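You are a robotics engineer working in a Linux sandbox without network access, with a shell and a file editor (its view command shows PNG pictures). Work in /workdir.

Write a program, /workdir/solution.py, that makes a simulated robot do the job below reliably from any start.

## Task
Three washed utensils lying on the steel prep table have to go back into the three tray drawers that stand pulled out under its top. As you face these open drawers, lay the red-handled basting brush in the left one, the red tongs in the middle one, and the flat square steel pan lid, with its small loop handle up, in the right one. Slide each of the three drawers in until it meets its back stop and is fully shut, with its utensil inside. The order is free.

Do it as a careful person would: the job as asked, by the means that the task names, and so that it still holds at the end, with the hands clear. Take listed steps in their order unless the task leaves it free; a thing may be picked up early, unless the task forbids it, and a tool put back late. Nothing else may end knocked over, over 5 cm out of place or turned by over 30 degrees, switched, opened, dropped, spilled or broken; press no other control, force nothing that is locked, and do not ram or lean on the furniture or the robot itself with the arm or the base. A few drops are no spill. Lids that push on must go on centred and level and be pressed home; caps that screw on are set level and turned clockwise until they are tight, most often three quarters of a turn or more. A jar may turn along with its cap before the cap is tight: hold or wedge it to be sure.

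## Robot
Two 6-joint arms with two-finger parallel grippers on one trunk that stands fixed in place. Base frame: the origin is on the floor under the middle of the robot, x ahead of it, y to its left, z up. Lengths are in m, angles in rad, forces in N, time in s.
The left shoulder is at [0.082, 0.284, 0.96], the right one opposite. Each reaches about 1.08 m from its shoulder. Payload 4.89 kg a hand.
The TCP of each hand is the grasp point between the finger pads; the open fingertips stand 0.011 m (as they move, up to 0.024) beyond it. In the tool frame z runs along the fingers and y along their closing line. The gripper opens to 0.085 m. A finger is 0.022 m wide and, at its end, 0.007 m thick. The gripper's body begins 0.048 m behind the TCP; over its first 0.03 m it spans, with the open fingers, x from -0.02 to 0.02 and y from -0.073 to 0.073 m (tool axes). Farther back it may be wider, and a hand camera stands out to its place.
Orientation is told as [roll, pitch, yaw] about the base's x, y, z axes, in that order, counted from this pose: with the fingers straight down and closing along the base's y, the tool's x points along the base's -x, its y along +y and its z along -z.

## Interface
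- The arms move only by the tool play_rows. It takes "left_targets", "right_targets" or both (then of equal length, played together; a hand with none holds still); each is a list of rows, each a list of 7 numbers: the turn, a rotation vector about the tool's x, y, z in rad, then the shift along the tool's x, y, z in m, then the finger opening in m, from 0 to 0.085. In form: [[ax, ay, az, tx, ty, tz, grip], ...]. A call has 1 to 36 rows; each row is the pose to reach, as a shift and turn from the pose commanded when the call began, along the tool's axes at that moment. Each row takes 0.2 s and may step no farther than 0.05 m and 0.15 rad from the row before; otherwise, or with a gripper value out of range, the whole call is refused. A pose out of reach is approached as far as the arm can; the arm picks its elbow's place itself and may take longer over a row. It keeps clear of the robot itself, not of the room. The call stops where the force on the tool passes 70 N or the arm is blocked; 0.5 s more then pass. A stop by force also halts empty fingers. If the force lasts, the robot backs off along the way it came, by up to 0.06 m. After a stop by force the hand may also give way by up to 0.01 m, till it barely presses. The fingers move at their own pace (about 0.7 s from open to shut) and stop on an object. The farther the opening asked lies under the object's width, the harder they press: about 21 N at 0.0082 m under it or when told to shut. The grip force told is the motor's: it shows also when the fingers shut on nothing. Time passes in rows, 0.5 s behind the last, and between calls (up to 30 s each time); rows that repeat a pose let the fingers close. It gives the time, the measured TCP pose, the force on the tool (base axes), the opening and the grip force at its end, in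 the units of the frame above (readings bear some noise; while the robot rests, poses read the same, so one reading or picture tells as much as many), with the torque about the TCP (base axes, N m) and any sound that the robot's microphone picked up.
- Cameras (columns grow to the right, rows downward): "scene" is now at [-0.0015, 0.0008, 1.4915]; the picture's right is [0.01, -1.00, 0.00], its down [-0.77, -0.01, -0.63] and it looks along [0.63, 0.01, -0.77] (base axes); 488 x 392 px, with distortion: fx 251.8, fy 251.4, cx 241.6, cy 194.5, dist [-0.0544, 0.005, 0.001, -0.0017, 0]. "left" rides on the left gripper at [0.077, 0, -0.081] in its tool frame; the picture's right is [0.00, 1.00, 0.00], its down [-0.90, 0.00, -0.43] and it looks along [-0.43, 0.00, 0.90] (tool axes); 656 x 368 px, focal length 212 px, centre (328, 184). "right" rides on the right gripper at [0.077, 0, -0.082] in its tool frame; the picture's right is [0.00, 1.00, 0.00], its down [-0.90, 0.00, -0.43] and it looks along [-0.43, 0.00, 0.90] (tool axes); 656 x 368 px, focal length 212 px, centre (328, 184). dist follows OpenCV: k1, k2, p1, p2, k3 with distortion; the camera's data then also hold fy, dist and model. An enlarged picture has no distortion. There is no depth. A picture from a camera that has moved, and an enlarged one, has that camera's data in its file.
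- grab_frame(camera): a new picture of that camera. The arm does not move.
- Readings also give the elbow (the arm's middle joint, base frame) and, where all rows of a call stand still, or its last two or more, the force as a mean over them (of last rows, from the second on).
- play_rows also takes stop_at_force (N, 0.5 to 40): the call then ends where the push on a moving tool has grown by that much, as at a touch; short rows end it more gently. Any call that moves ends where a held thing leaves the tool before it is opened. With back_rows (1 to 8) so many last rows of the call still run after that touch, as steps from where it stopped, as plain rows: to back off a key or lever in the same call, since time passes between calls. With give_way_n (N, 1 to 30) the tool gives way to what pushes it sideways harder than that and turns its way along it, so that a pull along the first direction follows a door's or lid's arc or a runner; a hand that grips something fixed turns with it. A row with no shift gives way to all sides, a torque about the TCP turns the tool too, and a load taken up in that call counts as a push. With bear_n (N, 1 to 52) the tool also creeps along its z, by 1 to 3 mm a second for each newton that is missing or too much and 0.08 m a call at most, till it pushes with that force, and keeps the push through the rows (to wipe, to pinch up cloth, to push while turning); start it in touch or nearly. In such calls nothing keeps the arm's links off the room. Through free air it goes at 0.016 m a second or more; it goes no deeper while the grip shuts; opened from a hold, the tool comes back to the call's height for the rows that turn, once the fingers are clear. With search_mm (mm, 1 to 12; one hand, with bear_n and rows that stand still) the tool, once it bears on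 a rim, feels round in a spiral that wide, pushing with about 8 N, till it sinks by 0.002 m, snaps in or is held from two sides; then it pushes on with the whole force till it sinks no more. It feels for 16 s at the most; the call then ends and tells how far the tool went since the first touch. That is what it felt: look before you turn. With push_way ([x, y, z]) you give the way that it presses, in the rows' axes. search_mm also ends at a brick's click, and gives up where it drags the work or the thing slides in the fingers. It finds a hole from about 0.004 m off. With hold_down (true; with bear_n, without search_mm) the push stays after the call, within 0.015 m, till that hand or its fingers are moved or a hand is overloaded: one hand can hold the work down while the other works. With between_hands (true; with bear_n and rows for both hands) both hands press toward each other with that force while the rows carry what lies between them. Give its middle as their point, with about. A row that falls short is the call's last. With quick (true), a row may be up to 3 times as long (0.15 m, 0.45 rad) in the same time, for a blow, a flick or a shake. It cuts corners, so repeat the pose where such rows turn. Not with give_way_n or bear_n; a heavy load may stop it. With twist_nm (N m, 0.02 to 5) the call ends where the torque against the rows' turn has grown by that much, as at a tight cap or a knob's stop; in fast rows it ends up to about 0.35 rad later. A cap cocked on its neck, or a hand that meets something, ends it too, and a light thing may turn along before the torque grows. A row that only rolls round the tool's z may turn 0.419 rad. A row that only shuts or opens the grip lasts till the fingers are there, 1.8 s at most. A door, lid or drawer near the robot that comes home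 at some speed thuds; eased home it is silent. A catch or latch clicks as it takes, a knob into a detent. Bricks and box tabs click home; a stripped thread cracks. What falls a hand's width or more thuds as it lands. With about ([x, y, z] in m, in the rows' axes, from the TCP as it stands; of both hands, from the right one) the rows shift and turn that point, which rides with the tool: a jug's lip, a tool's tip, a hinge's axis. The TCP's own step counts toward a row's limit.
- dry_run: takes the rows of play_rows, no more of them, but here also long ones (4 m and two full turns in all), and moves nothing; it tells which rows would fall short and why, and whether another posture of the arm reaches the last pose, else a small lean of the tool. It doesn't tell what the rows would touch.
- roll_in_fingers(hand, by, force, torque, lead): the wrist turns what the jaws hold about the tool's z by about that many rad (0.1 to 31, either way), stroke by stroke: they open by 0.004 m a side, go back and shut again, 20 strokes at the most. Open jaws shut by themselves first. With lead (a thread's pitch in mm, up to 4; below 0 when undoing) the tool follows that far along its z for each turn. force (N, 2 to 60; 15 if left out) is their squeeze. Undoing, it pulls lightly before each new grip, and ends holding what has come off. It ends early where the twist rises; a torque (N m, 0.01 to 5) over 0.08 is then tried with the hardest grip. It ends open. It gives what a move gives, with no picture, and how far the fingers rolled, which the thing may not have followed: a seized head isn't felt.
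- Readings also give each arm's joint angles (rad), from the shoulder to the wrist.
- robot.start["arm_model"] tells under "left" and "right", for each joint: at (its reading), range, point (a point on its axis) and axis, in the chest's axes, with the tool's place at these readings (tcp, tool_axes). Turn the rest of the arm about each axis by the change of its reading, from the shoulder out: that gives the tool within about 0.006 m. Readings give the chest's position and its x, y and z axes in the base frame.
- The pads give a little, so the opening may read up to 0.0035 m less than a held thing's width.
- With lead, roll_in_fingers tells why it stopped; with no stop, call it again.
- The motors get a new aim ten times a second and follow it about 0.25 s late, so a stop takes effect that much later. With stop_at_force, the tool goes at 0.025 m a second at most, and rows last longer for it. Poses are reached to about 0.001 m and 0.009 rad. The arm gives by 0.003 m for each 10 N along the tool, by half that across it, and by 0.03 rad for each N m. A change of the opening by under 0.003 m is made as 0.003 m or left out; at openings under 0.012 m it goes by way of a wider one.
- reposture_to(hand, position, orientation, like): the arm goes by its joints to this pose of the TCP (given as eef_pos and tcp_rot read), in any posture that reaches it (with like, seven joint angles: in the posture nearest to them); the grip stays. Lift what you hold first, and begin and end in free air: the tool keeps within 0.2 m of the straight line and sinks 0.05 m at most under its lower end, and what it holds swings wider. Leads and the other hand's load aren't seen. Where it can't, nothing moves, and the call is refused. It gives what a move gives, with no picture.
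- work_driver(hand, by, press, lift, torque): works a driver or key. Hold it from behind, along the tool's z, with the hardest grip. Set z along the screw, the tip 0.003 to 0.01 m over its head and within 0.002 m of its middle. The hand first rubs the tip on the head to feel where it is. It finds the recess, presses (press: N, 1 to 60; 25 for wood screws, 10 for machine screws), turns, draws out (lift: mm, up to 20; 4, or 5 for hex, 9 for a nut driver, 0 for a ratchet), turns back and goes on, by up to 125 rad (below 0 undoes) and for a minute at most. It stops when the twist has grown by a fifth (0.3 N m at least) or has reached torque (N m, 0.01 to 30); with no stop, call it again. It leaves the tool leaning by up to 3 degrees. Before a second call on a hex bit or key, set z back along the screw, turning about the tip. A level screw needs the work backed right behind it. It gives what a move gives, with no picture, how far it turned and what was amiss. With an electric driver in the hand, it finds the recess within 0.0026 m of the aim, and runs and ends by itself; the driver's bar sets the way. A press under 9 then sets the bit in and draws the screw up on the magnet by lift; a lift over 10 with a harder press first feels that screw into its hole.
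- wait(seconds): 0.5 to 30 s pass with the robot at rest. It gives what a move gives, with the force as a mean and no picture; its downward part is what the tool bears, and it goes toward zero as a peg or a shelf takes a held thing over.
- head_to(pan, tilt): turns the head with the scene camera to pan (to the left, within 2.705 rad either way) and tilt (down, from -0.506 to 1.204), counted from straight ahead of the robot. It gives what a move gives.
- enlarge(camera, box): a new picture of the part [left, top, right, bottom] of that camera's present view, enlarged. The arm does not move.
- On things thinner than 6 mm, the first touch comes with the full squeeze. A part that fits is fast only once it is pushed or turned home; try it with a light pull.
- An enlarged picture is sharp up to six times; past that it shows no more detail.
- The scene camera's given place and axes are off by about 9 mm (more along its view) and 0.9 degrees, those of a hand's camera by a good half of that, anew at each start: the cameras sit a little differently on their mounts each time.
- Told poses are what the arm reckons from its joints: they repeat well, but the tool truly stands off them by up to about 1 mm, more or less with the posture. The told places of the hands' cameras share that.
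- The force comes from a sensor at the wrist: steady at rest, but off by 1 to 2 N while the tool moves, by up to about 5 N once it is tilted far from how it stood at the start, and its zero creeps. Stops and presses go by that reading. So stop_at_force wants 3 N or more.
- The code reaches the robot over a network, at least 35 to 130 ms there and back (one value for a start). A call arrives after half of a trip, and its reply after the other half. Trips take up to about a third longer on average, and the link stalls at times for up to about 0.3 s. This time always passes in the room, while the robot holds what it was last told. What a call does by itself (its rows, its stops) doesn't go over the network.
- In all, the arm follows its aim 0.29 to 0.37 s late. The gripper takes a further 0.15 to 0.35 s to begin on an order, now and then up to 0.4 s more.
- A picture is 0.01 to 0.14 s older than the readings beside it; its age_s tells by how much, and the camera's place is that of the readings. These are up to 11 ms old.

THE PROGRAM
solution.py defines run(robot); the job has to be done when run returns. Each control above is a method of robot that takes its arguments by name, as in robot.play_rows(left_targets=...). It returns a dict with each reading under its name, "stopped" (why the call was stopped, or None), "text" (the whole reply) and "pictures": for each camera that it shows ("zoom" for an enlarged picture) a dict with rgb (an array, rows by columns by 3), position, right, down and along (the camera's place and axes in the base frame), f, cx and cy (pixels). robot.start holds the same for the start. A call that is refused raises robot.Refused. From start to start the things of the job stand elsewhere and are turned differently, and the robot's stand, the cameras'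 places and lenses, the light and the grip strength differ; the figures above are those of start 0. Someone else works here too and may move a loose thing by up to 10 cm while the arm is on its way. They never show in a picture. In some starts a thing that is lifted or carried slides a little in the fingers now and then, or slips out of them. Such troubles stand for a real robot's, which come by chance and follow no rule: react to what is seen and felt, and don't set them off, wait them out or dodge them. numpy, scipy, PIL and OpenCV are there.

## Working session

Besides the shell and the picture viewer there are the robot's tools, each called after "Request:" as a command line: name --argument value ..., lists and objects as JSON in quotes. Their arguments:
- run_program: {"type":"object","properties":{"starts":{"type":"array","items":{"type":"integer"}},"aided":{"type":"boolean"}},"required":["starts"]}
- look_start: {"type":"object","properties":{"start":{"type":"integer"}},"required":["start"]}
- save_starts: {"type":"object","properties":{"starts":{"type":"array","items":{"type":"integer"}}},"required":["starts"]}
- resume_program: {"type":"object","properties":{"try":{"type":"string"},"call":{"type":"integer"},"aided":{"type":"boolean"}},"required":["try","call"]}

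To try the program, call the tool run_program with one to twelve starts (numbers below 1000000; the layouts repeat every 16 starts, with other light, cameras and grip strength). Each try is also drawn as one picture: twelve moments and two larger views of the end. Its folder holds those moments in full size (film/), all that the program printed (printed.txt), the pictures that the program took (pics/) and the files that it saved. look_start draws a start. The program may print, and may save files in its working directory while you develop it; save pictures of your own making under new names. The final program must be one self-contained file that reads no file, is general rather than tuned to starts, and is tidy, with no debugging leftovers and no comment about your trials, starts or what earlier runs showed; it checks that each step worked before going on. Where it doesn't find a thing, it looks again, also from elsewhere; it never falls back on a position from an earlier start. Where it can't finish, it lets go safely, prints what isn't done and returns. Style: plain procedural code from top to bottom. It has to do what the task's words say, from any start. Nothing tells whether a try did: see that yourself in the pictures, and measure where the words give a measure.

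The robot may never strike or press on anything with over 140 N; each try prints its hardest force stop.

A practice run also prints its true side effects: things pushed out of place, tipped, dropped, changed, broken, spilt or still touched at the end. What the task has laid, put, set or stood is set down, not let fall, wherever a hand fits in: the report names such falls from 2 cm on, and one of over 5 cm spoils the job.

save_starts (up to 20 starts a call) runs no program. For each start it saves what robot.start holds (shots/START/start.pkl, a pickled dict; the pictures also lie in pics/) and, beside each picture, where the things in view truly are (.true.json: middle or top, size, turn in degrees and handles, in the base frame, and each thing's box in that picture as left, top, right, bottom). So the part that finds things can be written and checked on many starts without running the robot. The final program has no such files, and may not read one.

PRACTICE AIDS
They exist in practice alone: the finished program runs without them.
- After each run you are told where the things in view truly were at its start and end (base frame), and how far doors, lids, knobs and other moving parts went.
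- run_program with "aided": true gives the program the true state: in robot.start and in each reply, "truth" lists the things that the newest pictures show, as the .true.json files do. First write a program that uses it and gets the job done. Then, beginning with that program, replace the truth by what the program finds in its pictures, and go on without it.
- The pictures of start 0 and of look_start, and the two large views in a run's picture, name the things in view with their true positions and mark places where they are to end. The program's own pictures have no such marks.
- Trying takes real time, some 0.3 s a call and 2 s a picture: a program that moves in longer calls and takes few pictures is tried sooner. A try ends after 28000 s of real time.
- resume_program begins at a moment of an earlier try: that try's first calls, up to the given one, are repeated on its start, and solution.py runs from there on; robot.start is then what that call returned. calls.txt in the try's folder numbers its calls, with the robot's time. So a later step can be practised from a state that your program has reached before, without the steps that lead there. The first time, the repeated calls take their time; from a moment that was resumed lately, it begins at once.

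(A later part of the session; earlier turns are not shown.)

```bash
cd /workdir && cat src/a_model.py src/b_plan.py
```

```text
"""Lay the brush, the tongs and the pan lid in their drawers, then shut the drawers.

All planning is done in the table frame: its origin is on the floor under the table's front
edge, at the middle drawer; x points into the table, y to the left, z up.
A hand pose is [x, y, z, yaw, roll, pitch]; a positive pitch points the fingers forward.
"""
import itertools

import cv2
import numpy as np
from scipy.optimize import minimize
from scipy.spatial.transform import Rotation

# ---------------------------------------------------------------- the work station

TOP_Z, UNDER_Z, TRAY_Z, RIM_Z, FRONT_TOP_Z = 0.88, 0.84, 0.719, 0.818, 0.835
TABLE_LEFT = 0.77
DRAWER_Y = {"left": 0.457, "middle": 0.0, "right": -0.457}
DRAWER_OUT = 0.30
SHUT_FRONT_X = 0.024
TRAY_HALF = 0.2

# Solids are rounded boxes: x, y and z ranges, and a radius added all round.
TABLE_SOLID = (0.0, 0.8, -1.6, TABLE_LEFT, UNDER_Z, TOP_Z, 0)
FIXTURES = [
    (0.03, 0.8, -1.6, -0.68, 0.68, UNDER_Z, 0),      # the next drawer, which stays shut
    (-0.02, 0.03, -1.1, -0.8, 0.75, 0.77, 0),        # its handle
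    (0.29, 0.7, 0.28, 0.77, 0.895, 1.15, 0),         # microwave
    (0.25, 0.29, 0.42, 0.44, 0.95, 1.11, 0.005),     # its handle
    (0.275, 0.29, 0.315, 0.36, 0.95, 1.10, 0),       # its dials
    (0.45, 0.45, 0.085, 0.085, 0.8, 1.2, 0.17),      # cooker
    (0.37, 0.7, -0.72, -0.15, TOP_Z, 1.09, 0),       # toaster and blender
    (0.24, 0.7, -1.3, -0.80, TOP_Z, 1.17, 0),        # vacuum sealer
    (0.05, 0.15, -1.1, -0.87, TOP_Z, 1.01, 0),       # jars
    (0.145, 0.255, -0.835, -0.722, TOP_Z, 0.895, 0),  # bread
    (0.14, 0.14, -0.149, -0.149, 0.94, 1.0, 0.117),  # salad spinner
    (0.015, 0.08, -0.215, -0.13, 0.98, 1.14, 0),     # its crank
    (0.04, 0.085, 0.003, 0.113, TOP_Z, 0.912, 0),    # radishes
    (0.10, 0.10, 0.27, 0.27, 0.89, 0.96, 0.042),     # mug
    (0.10, 0.10, 0.205, 0.24, 0.905, 0.955, 0.008),  # its handle
]
# One drawer as it stands shut, y counted from its middle.
DRAWER_SOLIDS = [
    (SHUT_FRONT_X, 0.044, -0.216, 0.216, 0.70, FRONT_TOP_Z, 0),
    (-0.012, 0.024, -0.068, 0.068, 0.76, 0.76, 0.006),
    (0.04, 0.49, 0.2, 0.21, 0.71, RIM_Z, 0),
    (0.04, 0.49, -0.21, -0.2, 0.71, RIM_Z, 0),
]
TRAY_SOLID = (0.04, 0.49, -TRAY_HALF, TRAY_HALF, 0.70, TRAY_Z, 0)
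DRAWER_CONTENTS = {
    "left": [
        (0.155, 0.28, -0.167, -0.133, TRAY_Z, 0.739, 0),   # scraper
        (0.28, 0.365, -0.19, -0.11, TRAY_Z, 0.733, 0),
        (0.075, 0.255, 0.037, 0.063, TRAY_Z, 0.738, 0),    # turner
        (0.255, 0.435, 0.013, 0.087, TRAY_Z, 0.726, 0),
        (0.067, 0.415, 0.12, 0.185, TRAY_Z, 0.732, 0),     # spatula
    ],
    "middle": [
        (0.125, 0.27, 0.117, 0.143, TRAY_Z, 0.747, 0),     # whisk
        (0.29, 0.39, 0.13, 0.13, 0.745, 0.745, 0.028),
        (0.115, 0.33, -0.132, -0.108, TRAY_Z, 0.755, 0),   # ladle
        (0.33, 0.425, -0.161, -0.079, TRAY_Z, 0.806, 0),
    ],
    "right": [],
}

# ---------------------------------------------------------------- the three utensils
# Each lies on z = 0 of its own frame, with x along its length. It is modelled by balls.


def ball_row(start, end, count, radius):
    return np.c_[np.linspace(start, end, count), np.full(count, radius)]


def tongs_balls(spread):
    arms = [ball_row([-0.09, s * 0.006, 0.015], [0.15, s * spread, 0.015], 12, 0.006) for s in (1, -1)]
    return np.vstack(arms + [ball_row([-0.118, 0, 0.015], [-0.105, 0, 0.015], 2, 0.012)])


BRUSH_BALLS = np.vstack([ball_row([-0.112, 0, 0.007], [0.04, 0, 0.007], 9, 0.009)]
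                        + [ball_row([0.056, s, 0.007], [0.113, s, 0.007], 4, 0.008) for s in (0.016, -0.016)])
LID_BALLS = np.array([[x, y, 0.004, 0.004] for x in np.linspace(-0.083, 0.083, 5)
                      for y in np.linspace(-0.076, 0.076, 5)])

# spots: where along x it may be gripped, the best first; reach_to: how far over its support
# the lowest finger corner ends; width: the least and the most that the closed hand then reads;
# period: the turn after which it looks the same; least_score: what a match in a picture must reach.
THINGS = {
    "brush": dict(drawer="left", balls=BRUSH_BALLS, held=BRUSH_BALLS,
                  spots=(0.005, -0.015, 0.025, -0.035, -0.06), grip_z=0.007, reach_to=0.002,
                  opening=0.042, width=(0.011, 0.024), max_roll=22.5, roll_cost=1.5,
                  period=2 * np.pi, least_score=0.62),
    "tongs": dict(drawer="middle", balls=tongs_balls(0.035), held=tongs_balls(0.02),
                  spots=(0.0, -0.02, 0.02, -0.04), grip_z=0.015, reach_to=0.003,
                  opening=0.064, width=(0.008, 0.045), max_roll=0, roll_cost=0,
                  period=2 * np.pi, least_score=0.62),
    "lid": dict(drawer="right", balls=LID_BALLS, held=LID_BALLS,
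                spots=(0.0,), grip_z=0.031, reach_to=0.012,
                opening=0.036, width=(0.002, 0.014), max_roll=45, roll_cost=0.3,
                period=np.pi, least_score=0.56),
}

# ---------------------------------------------------------------- the robot

HANDS = ("left", "right")
SHOULDER = np.array([0.06, 0.42, 0.96])   # of the left arm; the right arm mirrors it
UPPER_ARM, FOREARM, WRIST_SIDE, WRIST_LINK, HAND_LENGTH = 0.425, 0.392, 0.134, 0.1, 0.242
FINGERS_DOWN = np.diag([-1.0, 1.0, -1.0])
ELBOW_RANGE = (0.25, 2.6)
LAST_JOINT_LIMIT = 3.0
ARM_RADIUS = 0.044
OPEN = 0.085
CAMERA_AT = np.array([0.077, 0, -0.081])   # in the tool frame
CAMERA_AXES = np.array([[0, 1, 0], [-0.903, 0, -0.43], [-0.43, 0, 0.903]])   # right, down, along
SIGHT_ANGLE = 0.2                          # from the fingers' direction to the middle of the free view
PARK = np.array([0.42, 0.68, 1.15])        # of the left hand in the base frame, out of the head's view
LOOK_BACK, NEAR_BACK = 0.12, 0.04          # how far before a grasp the hand stops to look
TOUCH, TOUCH_ON_THE_WAY = 6, 12            # forces at which a careful move stops
PUSH_Z, PUSH_PITCH = 0.795, np.radians(60)
CREEP_LENGTH = 0.015                       # the last part of a drawer's way is gone step by step


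def wrap(angle):
    return (angle + np.pi) % (2 * np.pi) - np.pi


def turn_z(angle):
    c, s = np.cos(angle), np.sin(angle)
    return np.array([[c, -s, 0], [s, c, 0], [0, 0, 1]])


def axes_of(poses):
    """The tool's axes, as matrix columns, for hand poses."""
    angles = np.asarray(poses)[..., 3:] * [1, 1, -1]
    matrices = Rotation.from_euler("ZXY", angles.reshape(-1, 3)).as_matrix() @ FINGERS_DOWN
    return matrices.reshape(angles.shape + (3,))


def tip_length(opening):
    """How far the fingertips stand beyond the TCP."""
    return np.interp(opening, [0, 0.02, 0.04, 0.06, 0.085], [0.0243, 0.0243, 0.0226, 0.019, 0.011])


def finger_corners(opening):
    return np.array([[x, s * (opening / 2 + d), tip_length(opening), 0]
                     for x in (-0.011, 0.011) for s in (1, -1) for d in (0, 0.007)])


def hand_balls(opening):
    """Balls that cover the hand, its camera and the box opposite, in the tool frame."""
    half, tip = opening / 2, tip_length(opening)
    fingers = [[[0, s * (half + 0.002), tip - 0.022, 0.011], [0, s * (half + 0.014), tip - 0.05, 0.018],
                [0, s * (0.05 + half / 6), -0.075, 0.018]] for s in (1, -1)]
    body = [[0, 0, -0.07, 0.024], [0.083, 0, -0.094, 0.022], [0.055, 0, -0.11, 0.013],
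            [-0.043, 0, -0.088, 0.02], [-0.043, 0, -0.112, 0.02]]
    return np.vstack([finger_corners(opening), *fingers, body, ball_row([0, 0, -0.11], [0, 0, -0.265], 6, 0.041)])


def solve_arm(table, hand, poses):
    """Inverse kinematics for an array of poses.

    Gives which poses are in reach, the last joint's angle, and balls that cover wrist and forearm.
    """
    mirror = np.array([1, 1 if hand == "left" else -1, 1])
    to_arm = mirror[:, None] * turn_z(table[2])
    offset = mirror * [table[0], table[1], 0] - SHOULDER
    axes = to_arm @ axes_of(poses)
    tool_x, tool_z = axes[..., 0], axes[..., 2]
    outer = poses[..., :3] @ to_arm.T + offset - HAND_LENGTH * tool_z
    radius = np.maximum(np.hypot(outer[..., 0], outer[..., 1]), WRIST_SIDE)
    swing = np.arctan2(outer[..., 1], outer[..., 0]) + np.arcsin(WRIST_SIDE / radius)
    ahead = np.stack([np.cos(swing), np.sin(swing), 0 * swing], -1)
    side = np.cross([0, 0, 1], ahead)
    link = np.cross(tool_z, side)
    bend = np.linalg.norm(link, axis=-1)
    link /= np.maximum(bend, 1e-6)[..., None]
    inner = outer - WRIST_LINK * link
    out, up = np.sum(inner * ahead, -1), inner[..., 2]
    cosine = (out ** 2 + up ** 2 - UPPER_ARM ** 2 - FOREARM ** 2) / (2 * UPPER_ARM * FOREARM)
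    elbow = np.arccos(np.clip(cosine, -1, 1))
    lean = np.arctan2(out, up) - np.arctan2(FOREARM * np.sin(elbow), UPPER_ARM + FOREARM * np.cos(elbow))
    last = np.arctan2(np.sum(tool_x * np.cross(tool_z, link), -1), -np.sum(tool_x * link, -1))
    reached = ((elbow > ELBOW_RANGE[0]) & (elbow < ELBOW_RANGE[1]) & (bend > 0.45) & (out > 0.22)
               & (np.abs(last) < LAST_JOINT_LIMIT))
    wrist = inner + 0.127 * side
    joint = UPPER_ARM * (np.sin(lean)[..., None] * ahead + np.cos(lean)[..., None] * [0, 0, 1]) - 0.007 * side
    centres = [inner + 0.05 * link, inner, inner - 0.02 * link, inner + 0.06 * side, wrist + 0.02 * side]
    centres += [wrist + share * (joint - wrist) for share in (0, 0.15, 0.3, 0.45, 0.6)]
    return reached, last, (np.stack(centres, -2) - offset) @ to_arm

# ---------------------------------------------------------------- clearance


def place_balls(balls, place):
    """The balls of a thing that lies at place = [x, y, z, yaw]."""
    return np.c_[balls[:, :3] @ turn_z(place[3]).T + place[:3], balls[:, 3]]


def drawer_solids(job, drawer, solids):
    x, y = -job["out"][drawer], DRAWER_Y[drawer]
    return [np.add(solid, [x, x, y, y, 0, 0, 0]) for solid in solids]


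def obstacles(job, but=None, supports=True):
    """All solids, without the thing `but`; without the table top and tray floors unless `supports`."""
    solids = FIXTURES + ([TABLE_SOLID] if supports else [])
    for drawer in DRAWER_Y:
        parts = DRAWER_SOLIDS + DRAWER_CONTENTS[drawer] + ([TRAY_SOLID] if supports else [])
        solids += drawer_solids(job, drawer, parts)
    for name, place in job["places"].items():
        if name != but:
            solids += [(x, x, y, y, z, z, r) for x, y, z, r in place_balls(THINGS[name]["balls"], place)]
    return np.array(solids)


def gap_to(solids, centres, radii, enough=0.05):
    """The least distance of each set of balls to the solids, counted up to `enough`."""
    gaps = np.full(centres.shape[:-1], enough)
    flat = centres.reshape(-1, 3)
    reach = enough + np.max(radii) + solids[:, 6:]
    near = np.all((solids[:, 0:6:2] - reach < flat.max(0)) & (solids[:, 1:6:2] + reach > flat.min(0)), 1)
    x, y, z = np.moveaxis(centres, -1, 0).astype(np.float32, order="C")
    for x0, x1, y0, y1, z0, z1, r in solids[near].astype(np.float32):
        square = (x - x.clip(x0, x1)) ** 2 + (y - y.clip(y0, y1)) ** 2 + (z - z.clip(z0, z1)) ** 2
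        gaps = np.minimum(gaps, np.sqrt(square) - r - radii)
    return gaps.min(-1)


def carried(poses, balls):
    """Where the centres of balls given in the tool frame are at these poses."""
    return poses[..., None, :3] + balls[:, :3] @ np.swapaxes(axes_of(poses), -1, -2)


def clearance(job, hand, poses, balls, solids):
    """The clearance of the arm and of the balls that ride on its hand; -1 where out of reach."""
    reached, _, arm = solve_arm(job["table"], hand, poses)
    gaps = np.full(reached.shape, -1.0)
    if reached.any():
        gaps[reached] = np.minimum(gap_to(solids, carried(poses[reached], balls), balls[:, 3]),
                                   gap_to(solids, arm[reached], ARM_RADIUS) - 0.005)
    return gaps


def unwind(job, hand, poses):
    """The same poses with the yaw wound as the arm's last joint has to take it."""
    poses = np.array(poses, float)
    sign = 1 if hand == "left" else -1
    last = solve_arm(job["table"], hand, poses)[1]
    poses[..., 3] = sign * last + wrap(poses[..., 3] - sign * last)
    return poses


def sample_path(points, step=0.015, turn=0.08):
    """Poses along straight lines through the points, without the first."""
    poses = []
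        count = int(max(np.linalg.norm(b[:3] - a[:3]) / step, np.linalg.norm(b[3:] - a[3:]) / turn)) + 1
        poses.append(np.linspace(a, b, count + 1)[1:])
    return np.vstack(poses)


def path_clearance(job, hand, points, balls, solids):
    return clearance(job, hand, sample_path(points), balls, solids).min()


def find_way(job, hand, start, goal, balls, solids):
    """A clear way between two poses: straight, or round through the air in front of the table.

    The clearance that is asked for grows from what the two ends have to 25 mm. Gives the way's
    least clearance and its points, or None.
    """
    ends = np.array([start, goal])
    end_gaps = np.maximum(clearance(job, hand, ends, balls, solids), -0.02)
    ways = [[start, goal]]
    for back, rise in itertools.product((-0.1, -0.14, -0.2, -0.28, -0.38), (0, 0.03, 0.07, 0.14, 0.22)):
        height = max(min(start[2], goal[2]), TOP_Z + 0.04) + rise
        first, second = start.copy(), goal.copy()
        for point in (first, second):
            point[0], point[2] = min(point[0], back), max(point[2], height)
        lifted = np.r_[start[:2], first[2], start[3:]]
        over = np.r_[goal[:2], second[2], goal[3:]]
        drawn = np.r_[first[:2], start[2:]]
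        upright = [np.r_[point[:4], 0, 0] for point in (first, second)]
        ways += [[start, first, second, goal], [start, lifted, first, second, over, goal],
                 [start, first, np.r_[first[:3], second[3:]], second, goal],
                 [start, first, np.r_[second[:3], first[3:]], second, goal], [start, drawn, first, second, over, goal]]
        if job["holding"][hand] is None:
            ways += [[start, first, *upright, second, goal], [start, *upright, goal],
                     [start, np.r_[back, first[1:]], np.r_[back, second[1:]], goal]]
    ways += [[start, *np.add(way[:-1], [0, side, 0, 0, 0, 0]), goal] for side in (0.025, -0.025) for way in ways]
    best = None
    for number, way in enumerate(ways):
        poses = sample_path(way)
        gaps = clearance(job, hand, poses, balls, solids)
        apart = np.linalg.norm((poses[:, None] - ends) * [1, 1, 1, 0.1, 0.1, 0.1], axis=2)
        lack = np.max(np.minimum(0.025, np.min(end_gaps + 0.1 * apart, 1)) - gaps)
        if gaps.min() > min(0.003, end_gaps.min() - 0.004) and (not best or lack + 1e-4 * number < best[0]):
            best = (lack + 1e-4 * number, gaps.min(), way)
        if best and best[0] < 0.002 + 1e-4 * number:
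            break
    return best and best[1:]


# ---------------------------------------------------------------- planning a pick and a lay


def backed_off(poses, distance):
    """The poses drawn back along the fingers."""
    poses = np.array(poses, float)
    poses[..., :3] -= distance * axes_of(poses)[..., 2]
    return poses


def raised(poses, height):
    return np.asarray(poses) + [0, 0, height, 0, 0, 0]


def shunned(job, poses):
    """A cost for poses like those at which a move has failed."""
    scale = [0.02, 0.04, 0.03, 0.25, 0.25, 0.25]
    return sum(3 * np.exp(-np.sum(((poses - pose) / scale) ** 2, -1)) for pose in job["failed"])


def grasp_options(job, name, hand):
    """Clear grasps of the thing where it lies, the most comfortable first."""
    thing, place = THINGS[name], job["places"][name]
    rolls = np.radians(np.arange(-thing["max_roll"], thing["max_roll"] + 1, 7.5))
    options = np.array(list(itertools.product(
        thing["spots"], (0, np.pi), np.radians([0, 12, -12, 24, -24]), rolls, np.radians(np.arange(-50, 51, 5)))))
    spot, flip, skew, roll, pitch = options.T
    zero = np.zeros(len(options))
    poses = np.c_[place[:3] + np.c_[spot, zero, zero + thing["grip_z"]] @ turn_z(place[3]).T,
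                  place[3] + flip + skew, roll, pitch]
    along = axes_of(poses)[..., 2]
    corners = np.vstack([finger_corners(thing["opening"]), finger_corners(thing["width"][0])])
    sink = carried(poses, corners)[..., 2].min(1) - place[2] - thing["reach_to"]
    poses[:, :3] += along * np.minimum(sink / -along[:, 2], -0.008)[:, None]
    poses = unwind(job, hand, poses)
    balls = hand_balls(thing["opening"])
    track = np.stack([poses, backed_off(poses, 0.03), backed_off(poses, 0.07), backed_off(poses, LOOK_BACK),
                      raised(poses, 0.03)], 1)
    gap = np.minimum(clearance(job, hand, track, balls, obstacles(job, name, supports=False)).min(1),
                     clearance(job, hand, poses, balls[balls[:, 2] < -0.02], obstacles(job, name)))
    tilt = np.arccos(np.minimum(-along[:, 2], 1))
    cost = (tilt + 2 * np.maximum(tilt - 0.5, 0) + 2 * np.abs(skew) + thing["roll_cost"] * np.abs(roll)
            + 8 * np.abs(spot - thing["spots"][0]) + 50 * np.maximum(0.016 - gap, 0)
            + 0.05 * np.abs(poses[:, 3]) + shunned(job, poses))
    order = [i for i in np.argsort(cost) if gap[i] > 0.003 and tilt[i] < 0.92]
    return [dict(pose=poses[i], skew=skew[i], spot=spot[i], cost=cost[i]) for i in order]


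def hold_of(name, hand_at, turn, origin):
    """How the hand at this pose holds a thing whose axes and origin are `turn` and `origin`.

    Gives the thing's frame and balls in the tool frame, and the hand's roll, pitch and height
    over the support with which the thing lies level.
    """
    axes = axes_of(hand_at)
    turn, origin = axes.T @ turn, (origin - hand_at[:3]) @ axes
    balls = THINGS[name]["held"]
    tilt = Rotation.from_matrix(turn.T @ FINGERS_DOWN).as_euler("ZXY")[1:] * [1, -1]
    return dict(turn=turn, origin=origin, balls=np.c_[balls[:, :3] @ turn.T + origin, balls[:, 3]],
                tilt=tilt, height=-origin @ turn[:, 2], yaw=hand_at[3])


def drawer_at(place):
    """The drawer in which a place is, or None for a place on the table."""
    return min(DRAWER_Y, key=lambda drawer: abs(DRAWER_Y[drawer] - place[1])) if place[2] < UNDER_Z else None


def pose_grid(job, hand, xs, ys, z, tilt):
    yaws = np.radians(np.arange(-180, 180, 10))
    return unwind(job, hand, [[x, y, z, yaw, *tilt] for x, y, yaw in itertools.product(xs, ys, yaws)])


def carry_heights(hold, tilt):
    """The heights of the hand at which its load clears the drawers' contents, and the table."""
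    hang = -carried(np.r_[0, 0, 0, 0, tilt], hold["balls"])[:, 2].min()
    return TRAY_Z + 0.048 + hang, max(FRONT_TOP_Z + 0.04 + hang, TOP_Z + 0.01 + hold["height"])


def loaded_balls(name, hold):
    return np.vstack([hand_balls(THINGS[name]["width"][1]), hold["balls"]])


def way_in(job, name, hand, hold, spots, spot_cost):
    """The best way through a drawer's opening to one of these spots.

    Gives the cost and the poses over the opening, under the table's edge, over the spot and on
    the spot, or None.
    """
    solids, loaded, tilt = obstacles(job, name), loaded_balls(name, hold), spots[0, 4:]
    level, high = carry_heights(hold, tilt)
    middle = DRAWER_Y[drawer_at(spots[0])]
    gates = pose_grid(job, hand, np.arange(-0.18, -0.05, 0.015), middle + np.arange(-0.09, 0.091, 0.03), level, tilt)
    shaft = np.stack([raised(gates, share * (high - level)) for share in np.linspace(0, 1, 6)], 1)
    gate_gap = clearance(job, hand, shaft, loaded, solids).min(1)
    gates, gate_gap = gates[gate_gap > 0.008], gate_gap[gate_gap > 0.008]
    gate_cost = 60 * np.maximum(0.03 - gate_gap, 0) + 0.02 * np.abs(gates[:, 3] - hold["yaw"]) + shunned(job, gates)
    apart = np.abs(gates[:, None] - spots[None])
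    cost = gate_cost[:, None] + spot_cost + apart[..., :2].sum(-1) + 0.15 * apart[..., 3]
    best = None
    for i, j in zip(*np.unravel_index(np.argsort(cost, None)[:40], cost.shape)):
        if best and best[0] <= cost[i, j]:
            break
        over = np.r_[spots[j, :2], level, spots[j, 3:]]
        gap = path_clearance(job, hand, [gates[i], over], loaded, solids)
        total = cost[i, j] + 60 * max(min(0.02, gate_gap[i]) - gap, 0)
        if gap > 0.008 and (not best or total < best[0]):
            best = (total, [raised(gates[i], high - level), gates[i], over, spots[j]])
    return best


def lay_plan(job, name, hand, hold):
    """The best way to a free part of the thing's own tray, as way_in gives it.

    A steeply tilted hand may be righted a little; the thing then levels out as it is set down.
    """
    thing = THINGS[name]
    sides = np.vstack([obstacles(job, name, supports=False), TABLE_SOLID])
    xs, ys = np.arange(-0.16, -0.03, 0.02), DRAWER_Y[thing["drawer"]] + np.arange(-0.1, 0.101, 0.02)
    steepness, best = np.hypot(*hold["tilt"]), None
    for relief in np.radians([0, 8, 16, 24]):
        if relief > steepness or (best and best[0] < 3 * relief + 0.2):
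            break
        tilt = hold["tilt"] * (1 - relief / max(steepness, 1e-6))
        spots = pose_grid(job, hand, xs, ys, TRAY_Z + hold["height"], tilt)
        lying, over = spots.copy(), spots.copy()
        lying[:, 4:], over[:, 2] = hold["tilt"], carry_heights(hold, tilt)[0]
        gap = np.minimum.reduce([clearance(job, hand, spots, hand_balls(thing["opening"]), sides),
                                 gap_to(sides, carried(lying, hold["balls"]), hold["balls"][:, 3]),
                                 clearance(job, hand, over, loaded_balls(name, hold), sides)])
        cost = (60 * np.maximum(0.03 - gap, 0) + 0.15 * np.abs(np.sin(2 * spots[:, 3])) + 3 * relief
                + 0.3 * np.abs(spots[:, 1] - ys.mean()) + shunned(job, spots))
        way = way_in(job, name, hand, hold, spots[gap > 0.008], cost[gap > 0.008]) if np.any(gap > 0.008) else None
        if way and (not best or way[0] < best[0]):
            best = way
    return best


def pick_plan(job, name, hand):
    """The grasp that is best for picking the thing and for laying it, or None.

    `out` has the poses that take the thing off its support and out of a drawer, `lay` those of lay_plan.
    """
    place, best, tried = job["places"][name], None, set()
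    for grasp in grasp_options(job, name, hand):
        pose = grasp["pose"]
        kind = tuple(np.round(pose[4:] / 0.15)) + (np.cos(pose[3] - place[3]) > 0,)
        if len(tried) >= (6 if best else 20) or (best and grasp["cost"] + 0.35 > best["total"]):
            break
        if kind in tried:
            continue
        tried.add(kind)
        squared = turn_z(place[3] + grasp["skew"])
        hold = hold_of(name, pose, squared, place[:3] + (turn_z(place[3]) - squared) @ [grasp["spot"], 0, 0])
        lay = lay_plan(job, name, hand, hold)
        if not lay:
            continue
        total, out, lay = grasp["cost"] + lay[0], [raised(pose, 0.02)], lay[1]
        if drawer_at(place):
            out = [np.r_[pose[:2], carry_heights(hold, pose[4:])[0], pose[3:]]]
            if path_clearance(job, hand, [out[0], lay[2]], loaded_balls(name, hold), obstacles(job, name)) > 0.008:
                lay = lay[2:]
            elif way := way_in(job, name, hand, hold, pose[None], 0):
                total, out = total + way[0], way[1][2::-1]
            else:
                continue
        if not best or total < best["total"]:
            best = dict(grasp, hand=hand, hold=hold, out=out, lay=lay, total=total)
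    return best


def view_pose(job, hand, target, distance, avoid=()):
    """A clear pose from which the hand's camera looks down at the target, above its fingers."""
    angles = np.radians(list(itertools.product(range(-75, 76, 15), [0], range(-10, 46, 5))))
    poses = np.c_[np.zeros((len(angles), 3)), angles]
    stretch = np.repeat([1, 0.85, 1.2], len(poses))
    poses = np.tile(poses, (3, 1))
    sight = np.array([-np.sin(SIGHT_ANGLE), 0, np.cos(SIGHT_ANGLE)])
    in_tool = CAMERA_AT + (stretch * distance)[:, None] * sight
    poses[:, :3] = target - np.einsum("nij,nj->ni", axes_of(poses), in_tool)
    gap = clearance(job, hand, poses, hand_balls(OPEN), obstacles(job))
    cost = 0.5 * np.abs(poses[:, 3]) + np.abs(poses[:, 5]) + 2 * np.abs(stretch - 1) + 40 * (0.05 - gap)
    for pose in avoid:
        cost += 2 * np.exp(-np.sum((poses[:, 3:] - pose[3:]) ** 2, 1) / 0.2)
    best = np.argmin(cost)
    return poses[best] if gap[best] > 0.02 else None


def push_pose(front_x, y, yaw, pitch):
    """The pose at which the shut fingertips just touch a drawer's front, above its handle."""
    pose = np.array([0, 0, 0, yaw, 0, pitch])
    corners = carried(pose, finger_corners(0))
    pose[:3] = [front_x, y, PUSH_Z] - corners[np.argmax(corners[:, 0])]
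    return pose


def push_plan(job, drawer):
    """The hand and the poses that push a drawer shut, leaning over more as it goes in; or None."""
    start = SHUT_FRONT_X - job["out"][drawer]
    fronts = np.linspace(start - 0.02, SHUT_FRONT_X - CREEP_LENGTH, 12)
    solids = obstacles(dict(job, out=dict(job["out"], **{drawer: -0.03}), places={}))
    best = None
    for hand, yaw, side, first, last in itertools.product(
            HANDS, np.radians([0, 15, -15, 30, -30]), (0, 0.04, -0.04, 0.09, -0.09, 0.14, -0.14),
            np.radians([45, 30, 15, 5]), np.radians([60, 55])):
        pitches = np.interp(fronts, [-0.26, -0.06], [first, last])
        poses = np.array([push_pose(x, DRAWER_Y[drawer] + side, yaw, p) for x, p in zip(fronts, pitches)])
        track = np.vstack([raised(poses[0], 0.08), poses, poses[-1] + [CREEP_LENGTH, 0, 0, 0, 0, 0]])
        gap = clearance(job, hand, track, hand_balls(0), solids).min()
        cost = abs(yaw) + 0.5 * (PUSH_PITCH - first) + (PUSH_PITCH - last) + 3 * abs(side) + 60 * max(0.012 - gap, 0)
        cost += 0.3 * abs(job["table"][1] + DRAWER_Y[drawer] - (0.3 if hand == "left" else -0.3))
        if gap > 0.003 and (not best or cost < best[0]):
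            best = (cost, hand, poses)
    return best and best[1:]
```

```bash
cd /workdir && cat src/c_move.py src/e_look.py src/f_job.py
```

```text
# ---------------------------------------------------------------- moving


def to_table(job, point):
    return (np.asarray(point) - [*job["table"][:2], 0]) @ turn_z(job["table"][2])


def hand_pose(job, hand):
    reading = job["reading"]
    turn = turn_z(-job["table"][2]) @ Rotation.from_euler("xyz", reading[hand + "_tcp_rot"]).as_matrix()
    angles = Rotation.from_matrix(turn).as_euler("ZXY") * [1, 1, -1]
    return unwind(job, hand, np.r_[to_table(job, reading[hand + "_eef_pos"]), angles])


def hand_force(job, hand):
    return np.array(job["reading"][hand + "_contact_force"]) @ turn_z(job["table"][2])


def grip_width(job, hand):
    return job["reading"][hand + "_gripper_width"]


def play(job, hand, rows, **options):
    """Plays rows with one hand; gives the reason if they were stopped or refused."""
    try:
        job["reading"] = job["robot"].play_rows(**{hand + "_targets": rows}, **options)
    except job["robot"].Refused as refusal:
        return str(refusal)
    return job["reading"]["stopped"]


def set_grip(job, hand, opening):
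    job["grip"][hand] = opening
    play(job, hand, [[0, 0, 0, 0, 0, 0, opening]] * 3)


def move(job, hand, points, step=0.035, turn=0.11, **options):
    """Moves along straight lines through the poses; tells whether the hand got to the last."""
    poses = sample_path([hand_pose(job, hand), *points], step, turn)
    while len(poses):
        now = hand_pose(job, hand)
        axes = axes_of(now)
        turns = Rotation.from_matrix(axes.T @ axes_of(poses[:36])).as_rotvec()
        too_far = np.linalg.norm(turns, axis=1) > 1.7
        count = max(int(np.argmax(too_far)), 1) if too_far.any() else len(turns)
        rows = np.c_[turns[:count], (poses[:count, :3] - now[:3]) @ axes, np.full(count, job["grip"][hand])]
        stopped = play(job, hand, rows.tolist(), **options)
        now = hand_pose(job, hand)
        if (stopped or np.linalg.norm(now[:3] - poses[count - 1, :3]) > 0.014
                or np.abs(wrap(now[3:] - poses[count - 1, 3:])).max() > 0.05):
            return False
        poses = poses[count:]
    return True


def feel_along(job, hand, poses, slack=0):
    """Goes slowly through the poses and tells whether it got there; after a touch it goes back the way it came.

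    A touch within `slack` of the last pose counts as getting there.
    """
    passed = [hand_pose(job, hand)]
    for pose in poses:
        if not move(job, hand, [pose], 0.004, 0.05, stop_at_force=TOUCH):
            if np.linalg.norm(hand_pose(job, hand)[:3] - poses[-1][:3]) < slack:
                return True
            move(job, hand, passed[::-1], 0.005, 0.05)
            return False
        passed.append(pose)
    return True


def travel(job, hand, goal, but=None):
    """Takes the hand, with what it holds, to the goal by a clear way; feels its way where that is narrow."""
    balls, held = hand_balls(max(job["grip"][hand], grip_width(job, hand))), job["holding"][hand]
    if held:
        balls = np.vstack([balls, held["balls"]])
    found = find_way(job, hand, hand_pose(job, hand), unwind(job, hand, goal), balls, obstacles(job, but))
    if not found:
        return False
    gap, way = found
    if gap < 0.012:
        return move(job, hand, way[1:], 0.005, 0.05, stop_at_force=TOUCH_ON_THE_WAY)
    return move(job, hand, way[1:], 0.02, 0.09) if held or gap < 0.02 else move(job, hand, way[1:], 0.04)


def park_pose(job, hand):
    return np.r_[to_table(job, PARK * [1, 1 if hand == "left" else -1, 1]), -job["table"][2], 0, 0]


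def park(job, hand):
    goal = park_pose(job, hand)
    return np.linalg.norm(hand_pose(job, hand) - goal) < 0.03 or travel(job, hand, goal)


def hands_for(job, place):
    """Both hands; first the one on whose side the place is."""
    return HANDS if job["table"][1] + place[1] > 0 else HANDS[::-1]


def bring(job, hand, goal, opening):
    """Parks the other hand, takes this one to the goal and sets its fingers there."""
    if not (park(job, HANDS[hand == "left"]) and travel(job, hand, goal)):
        return False
    if job["grip"][hand] != opening:
        set_grip(job, hand, opening)
    return True
# ---------------------------------------------------------------- looking round


def may_lie_at(job, poses):
    """Which poses are on the free part of the table top, or in the open part of a tray."""
    x, y, z = poses[:, :3].T
    in_tray = np.any([(x > 0.04 - job["out"][drawer]) & (np.abs(y - middle) < TRAY_HALF)
                      for drawer, middle in DRAWER_Y.items()], 0)
    return np.where(z > UNDER_Z, (x > -0.01) & (x < 0.35) & (y < TABLE_LEFT), in_tray & (x < 0.08))


def sighting(job, views, name):
    """The place at which the thing shows best in these (view, middle) pairs, or None.

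    A match that runs into something else has to be better than one in a free place.
    """
    others = obstacles(dict(job, places={}), supports=False)
    best, best_score = None, THINGS[name]["least_score"]
    for (view, middle), support in itertools.product(views, (TOP_Z, TRAY_Z)):
        chart = chart_of(view, support + 0.015, np.repeat(middle[:2], 2) + [-0.3, 0.3, -0.35, 0.35])
        pose, score = search(chart, name, support, lambda poses: may_lie_at(job, poses))
        if score > best_score:
            place = np.array([pose[0], pose[1], support, wrap(pose[3])])
            balls = place_balls(THINGS[name]["balls"], place)
            score -= 0.15 * (gap_to(others, balls[:, :3], balls[:, 3]) < -0.008)
            if score > best_score:
                best, best_score = place, score
    return best


def hand_view(job, hand):
    picture = job["robot"].grab_frame(camera=hand)["pictures"][hand]
    x, y, yaw = job["table"]
    return view_of(picture, np.array([x, y, 0, yaw, 0, 0]), grip_width(job, hand), job["mount"][hand])


def look_with_hand(job, hand, name, middle):
    """Notes where the thing and its neighbours lie now; tells whether the thing itself was seen."""
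    views, seen = [(hand_view(job, hand), middle)], False
    for other in THINGS:
        if other == name or (other in job["places"] and np.linalg.norm(job["places"][other][:3] - middle[:3]) < 0.3):
            place = sighting(job, views, other)
            if place is not None:
                job["places"][other] = place
                seen = seen or other == name
    return seen


def look_with_head(job, picture, frame):
    """Notes the things that enlarged parts of the head's picture show on the table."""
    whole, views = view_of(picture, frame), []
    rows, columns = whole["free"].shape
    for middle in np.array([[0.13, y, TOP_Z] for y in (0.51, 0, -0.51)]):
        corners = middle + [[x, y, 0] for x in (-0.19, 0.19) for y in (-0.27, 0.27)]
        pixels = (corners - whole["eye"]) @ whole["projection"].T
        pixels = np.clip(pixels[:, :2] / pixels[:, 2:], 0, [columns - 1, rows - 1]).astype(int)
        if np.ptp(pixels, axis=0).min() > 20:
            reply = job["robot"].enlarge(camera="scene", box=np.r_[pixels.min(0), pixels.max(0)].tolist())
            views.append((view_of(reply["pictures"]["zoom"], frame), middle))
    places = {name: sighting(job, views, name) for name in THINGS}
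    job["places"] = {name: place for name, place in places.items() if place is not None and place[2] == TOP_Z}


def survey_drawers(job):
    """Looks at the outer drawers with both hands and betters the table's pose; tells whether they were seen."""
    views = []
    for hand in HANDS:
        pose = view_pose(job, hand, np.array([-0.14, DRAWER_Y[hand], 0.83]), 0.42)
        if pose is not None and travel(job, hand, pose):
            picture = job["robot"].grab_frame(camera=hand)["pictures"][hand]
            reading = job["reading"]
            job["mount"][hand] = mount_shift(picture, reading[hand + "_eef_pos"], reading[hand + "_tcp_rot"])
            views.append(view_of(picture, np.zeros(6), OPEN, job["mount"][hand]))
    table, score = table_in_hand_views(views, job["table"]) if views else (None, 0)
    if score > 0.3:
        job["table"] = table
    return score > 0.3


def find_table(job):
    """Finds the table, roughly with the head and then with the hands; tells whether it did."""
    for hand in HANDS:
        move(job, hand, [park_pose(job, hand)], 0.04)
    for pan, tilt in ((0, 0.72), (0.2, 0.62), (-0.2, 0.8)):
        job["reading"] = job["robot"].head_to(pan=pan, tilt=tilt)
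        picture = job["robot"].grab_frame(camera="scene")["pictures"]["scene"]
        frame, score = table_in_head_picture(picture)
        if score < 0.45:
            continue
        edge_middle = frame[:3] + Rotation.from_euler("ZXY", frame[3:]).apply([0, 0, UNDER_Z])
        job["table"] = np.r_[edge_middle[:2], frame[3]]
        look_with_head(job, picture, frame)
        if survey_drawers(job):
            return True
        for hand in HANDS:
            park(job, hand)
    return False


def find_thing(job, name):
    """Looks for a thing with the hands: where it is thought to be, then over the table and in all trays.

    Each part is looked at from two sides. Tells whether the thing was seen.
    """
    targets = [(x, y, z) for y in DRAWER_Y.values() for x, z in ((0.1, TOP_Z), (-0.12, TRAY_Z))]
    first = tuple(job["places"][name][:3]) if name in job["places"] else targets[0]
    targets.sort(key=lambda target: np.linalg.norm(np.subtract(target, first)))
    used = {}
    for target in [first, first, *targets, *targets]:
        for hand in hands_for(job, target):
            pose = view_pose(job, hand, np.array(target), 0.36, used.setdefault((target, hand), []))
            if pose is not None and bring(job, hand, pose, OPEN):
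                used[target, hand].append(pose)
                if look_with_hand(job, hand, name, np.array(target)):
                    return True
                break
    return False


def still_there(job, hand, name):
    """Tells whether the hand's camera shows the thing where it was last seen."""
    before, period = job["places"][name], THINGS[name]["period"]
    place = sighting(job, [(hand_view(job, hand), before)], name)
    if place is None:
        return False
    job["places"][name] = place
    shift = (place[:3] - before[:3]) @ turn_z(before[3])
    turn = (place[3] - before[3] + period / 2) % period - period / 2
    return np.all(np.abs([*shift, turn]) < [0.016, 0.006, 0.01, 0.09])
# ---------------------------------------------------------------- the job


def holds(job, hand, name):
    least, most = THINGS[name]["width"]
    return least < grip_width(job, hand) < most


def line_up(job, name):
    """Plans the pick and brings the hand to a little before it. Gives the plan, or None."""
    for hand in hands_for(job, job["places"][name]):
        plan = pick_plan(job, name, hand)
        if plan and bring(job, hand, backed_off(plan["pose"], LOOK_BACK), OPEN):
            return plan
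        if plan:
            job["failed"].append(plan["pose"])
    return None


def take(job, name):
    """Grips the thing, checking by sight on the way that it hasn't been moved. Gives the plan, or None."""
    plan = line_up(job, name)
    if not plan or not look_with_hand(job, plan["hand"], name, job["places"][name]):
        return None
    plan = line_up(job, name)
    if not plan:
        return None
    hand, pose, opening = plan["hand"], plan["pose"], THINGS[name]["opening"]
    job["grip"][hand] = opening
    clear = feel_along(job, hand, [backed_off(pose, NEAR_BACK)])
    if clear and still_there(job, hand, name):
        clear = feel_along(job, hand, [pose], slack=0.004)
        if clear:
            set_grip(job, hand, 0)
            if holds(job, hand, name):
                job["holding"][hand] = plan["hold"]
                return plan
            set_grip(job, hand, opening)
    if not clear:
        job["failed"].append(pose)
    move(job, hand, [backed_off(pose, LOOK_BACK)], 0.02)
    return None


def let_go(job, hand, name):
    """Opens the hand, draws it back, and notes where the thing is to be looked for."""
    pose, hold = hand_pose(job, hand), job["holding"][hand]
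    x, y, z = carried(pose, hold["origin"][None])[0]
    length = axes_of(pose) @ hold["turn"][:, 0]
    job["places"][name] = np.array([x, y, TOP_Z if x > 0 and z > UNDER_Z else TRAY_Z, np.arctan2(length[1], length[0])])
    job["holding"][hand] = None
    set_grip(job, hand, THINGS[name]["opening"])
    move(job, hand, [backed_off(pose, NEAR_BACK)], 0.01, stop_at_force=TOUCH_ON_THE_WAY)


def carry_to_tray(job, name, plan):
    """Takes the lifted thing down to the floor of its tray, by another way if one is barred."""
    hand, way = plan["hand"], plan["lay"]
    for _ in range(3):
        over_tray = len(way) == 2 or travel(job, hand, way[0], name)
        if over_tray and holds(job, hand, name) and feel_along(job, hand, [*way[-3:-1], raised(way[-1], -0.008)], 0.02):
            return holds(job, hand, name)
        if not holds(job, hand, name):
            return False
        job["failed"] += way[1:]
        other = lay_plan(job, name, hand, plan["hold"])
        if not other:
            return False
        way = other[1]
    return False


def lay(job, name, plan):
    """Sets the gripped thing down in its tray or, failing that, where it lay. Tells whether it is in the tray."""
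    hand = plan["hand"]
    lifted = feel_along(job, hand, plan["out"])
    arrived = lifted and carry_to_tray(job, name, plan)
    if not arrived and holds(job, hand, name):
        job["failed"].append(plan["pose"])
        if lifted and travel(job, hand, plan["out"][-1], name):
            feel_along(job, hand, plan["out"][-2::-1])
        lowest = hand_pose(job, hand)
        lowest[2] = TRAY_Z + plan["hold"]["height"] - 0.008
        if holds(job, hand, name):
            move(job, hand, [lowest], 0.004, stop_at_force=TOUCH)
    let_go(job, hand, name)
    return arrived


def in_its_drawer(job, name):
    return name in job["places"] and drawer_at(job["places"][name]) == THINGS[name]["drawer"]


def put_away(job, name):
    """Tries till the thing has been set down in its drawer; tells whether it has."""
    for _ in range(6):
        plan = take(job, name) if name in job["places"] else None
        set_down = plan and lay(job, name, plan)
        seen = find_thing(job, name)
        if set_down and in_its_drawer(job, name):
            return True
        if not seen:
            job["places"].pop(name, None)
            return False
    return False


def shut_drawer(job, drawer):
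    """Pushes a drawer in with the shut fingertips till its back stop is felt; tells whether it is shut."""
    plan = push_plan(job, drawer)
    if not plan:
        return False
    hand, poses = plan
    if not bring(job, hand, raised(poses[0], 0.08), 0) or not feel_along(job, hand, poses[:1]):
        return False
    at_stop = False
    if move(job, hand, poses[1:4], 0.005, stop_at_force=40) and move(job, hand, poses[4:], 0.005, stop_at_force=25):
        sliding = hand_force(job, hand)[0]
        for _ in range(20):
            move(job, hand, [hand_pose(job, hand) + [0.002, 0, 0, 0, 0, 0]], 0.0011)
            at_stop = hand_force(job, hand)[0] < sliding - 12
            if at_stop:
                break
    pose = hand_pose(job, hand)
    job["out"][drawer] = max(SHUT_FRONT_X - carried(pose, finger_corners(0))[:, 0].max(), 0)
    move(job, hand, [pose - [0.08, 0, 0, 0, 0, 0]], 0.02)
    return at_stop and job["out"][drawer] < 0.012


def run(robot):
    job = dict(robot=robot, reading=robot.start, table=np.zeros(3), out=dict.fromkeys(DRAWER_Y, DRAWER_OUT),
               places={}, failed=[], holding=dict.fromkeys(HANDS), grip=dict.fromkeys(HANDS, OPEN),
               mount=dict.fromkeys(HANDS, np.zeros(3)))
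    if not find_table(job):
        print("Not done: the table with its open drawers was not found.")
        return

    waiting = list(THINGS)
    for _ in range(2):
        waiting = [name for name in waiting if not put_away(job, name)]

    undone = [f"the {name} has not been set down in its drawer" for name in waiting]
    for name in ("lid", "brush", "tongs"):
        drawer = THINGS[name]["drawer"]
        if not (in_its_drawer(job, name) and (shut_drawer(job, drawer) or shut_drawer(job, drawer))):
            undone.append(f"the {drawer} drawer is not shut")

    for hand in HANDS:
        park(job, hand)
    print("Not done: " + "; ".join(undone) + "." if undone else "The utensils are in their drawers, and these are shut.")
```

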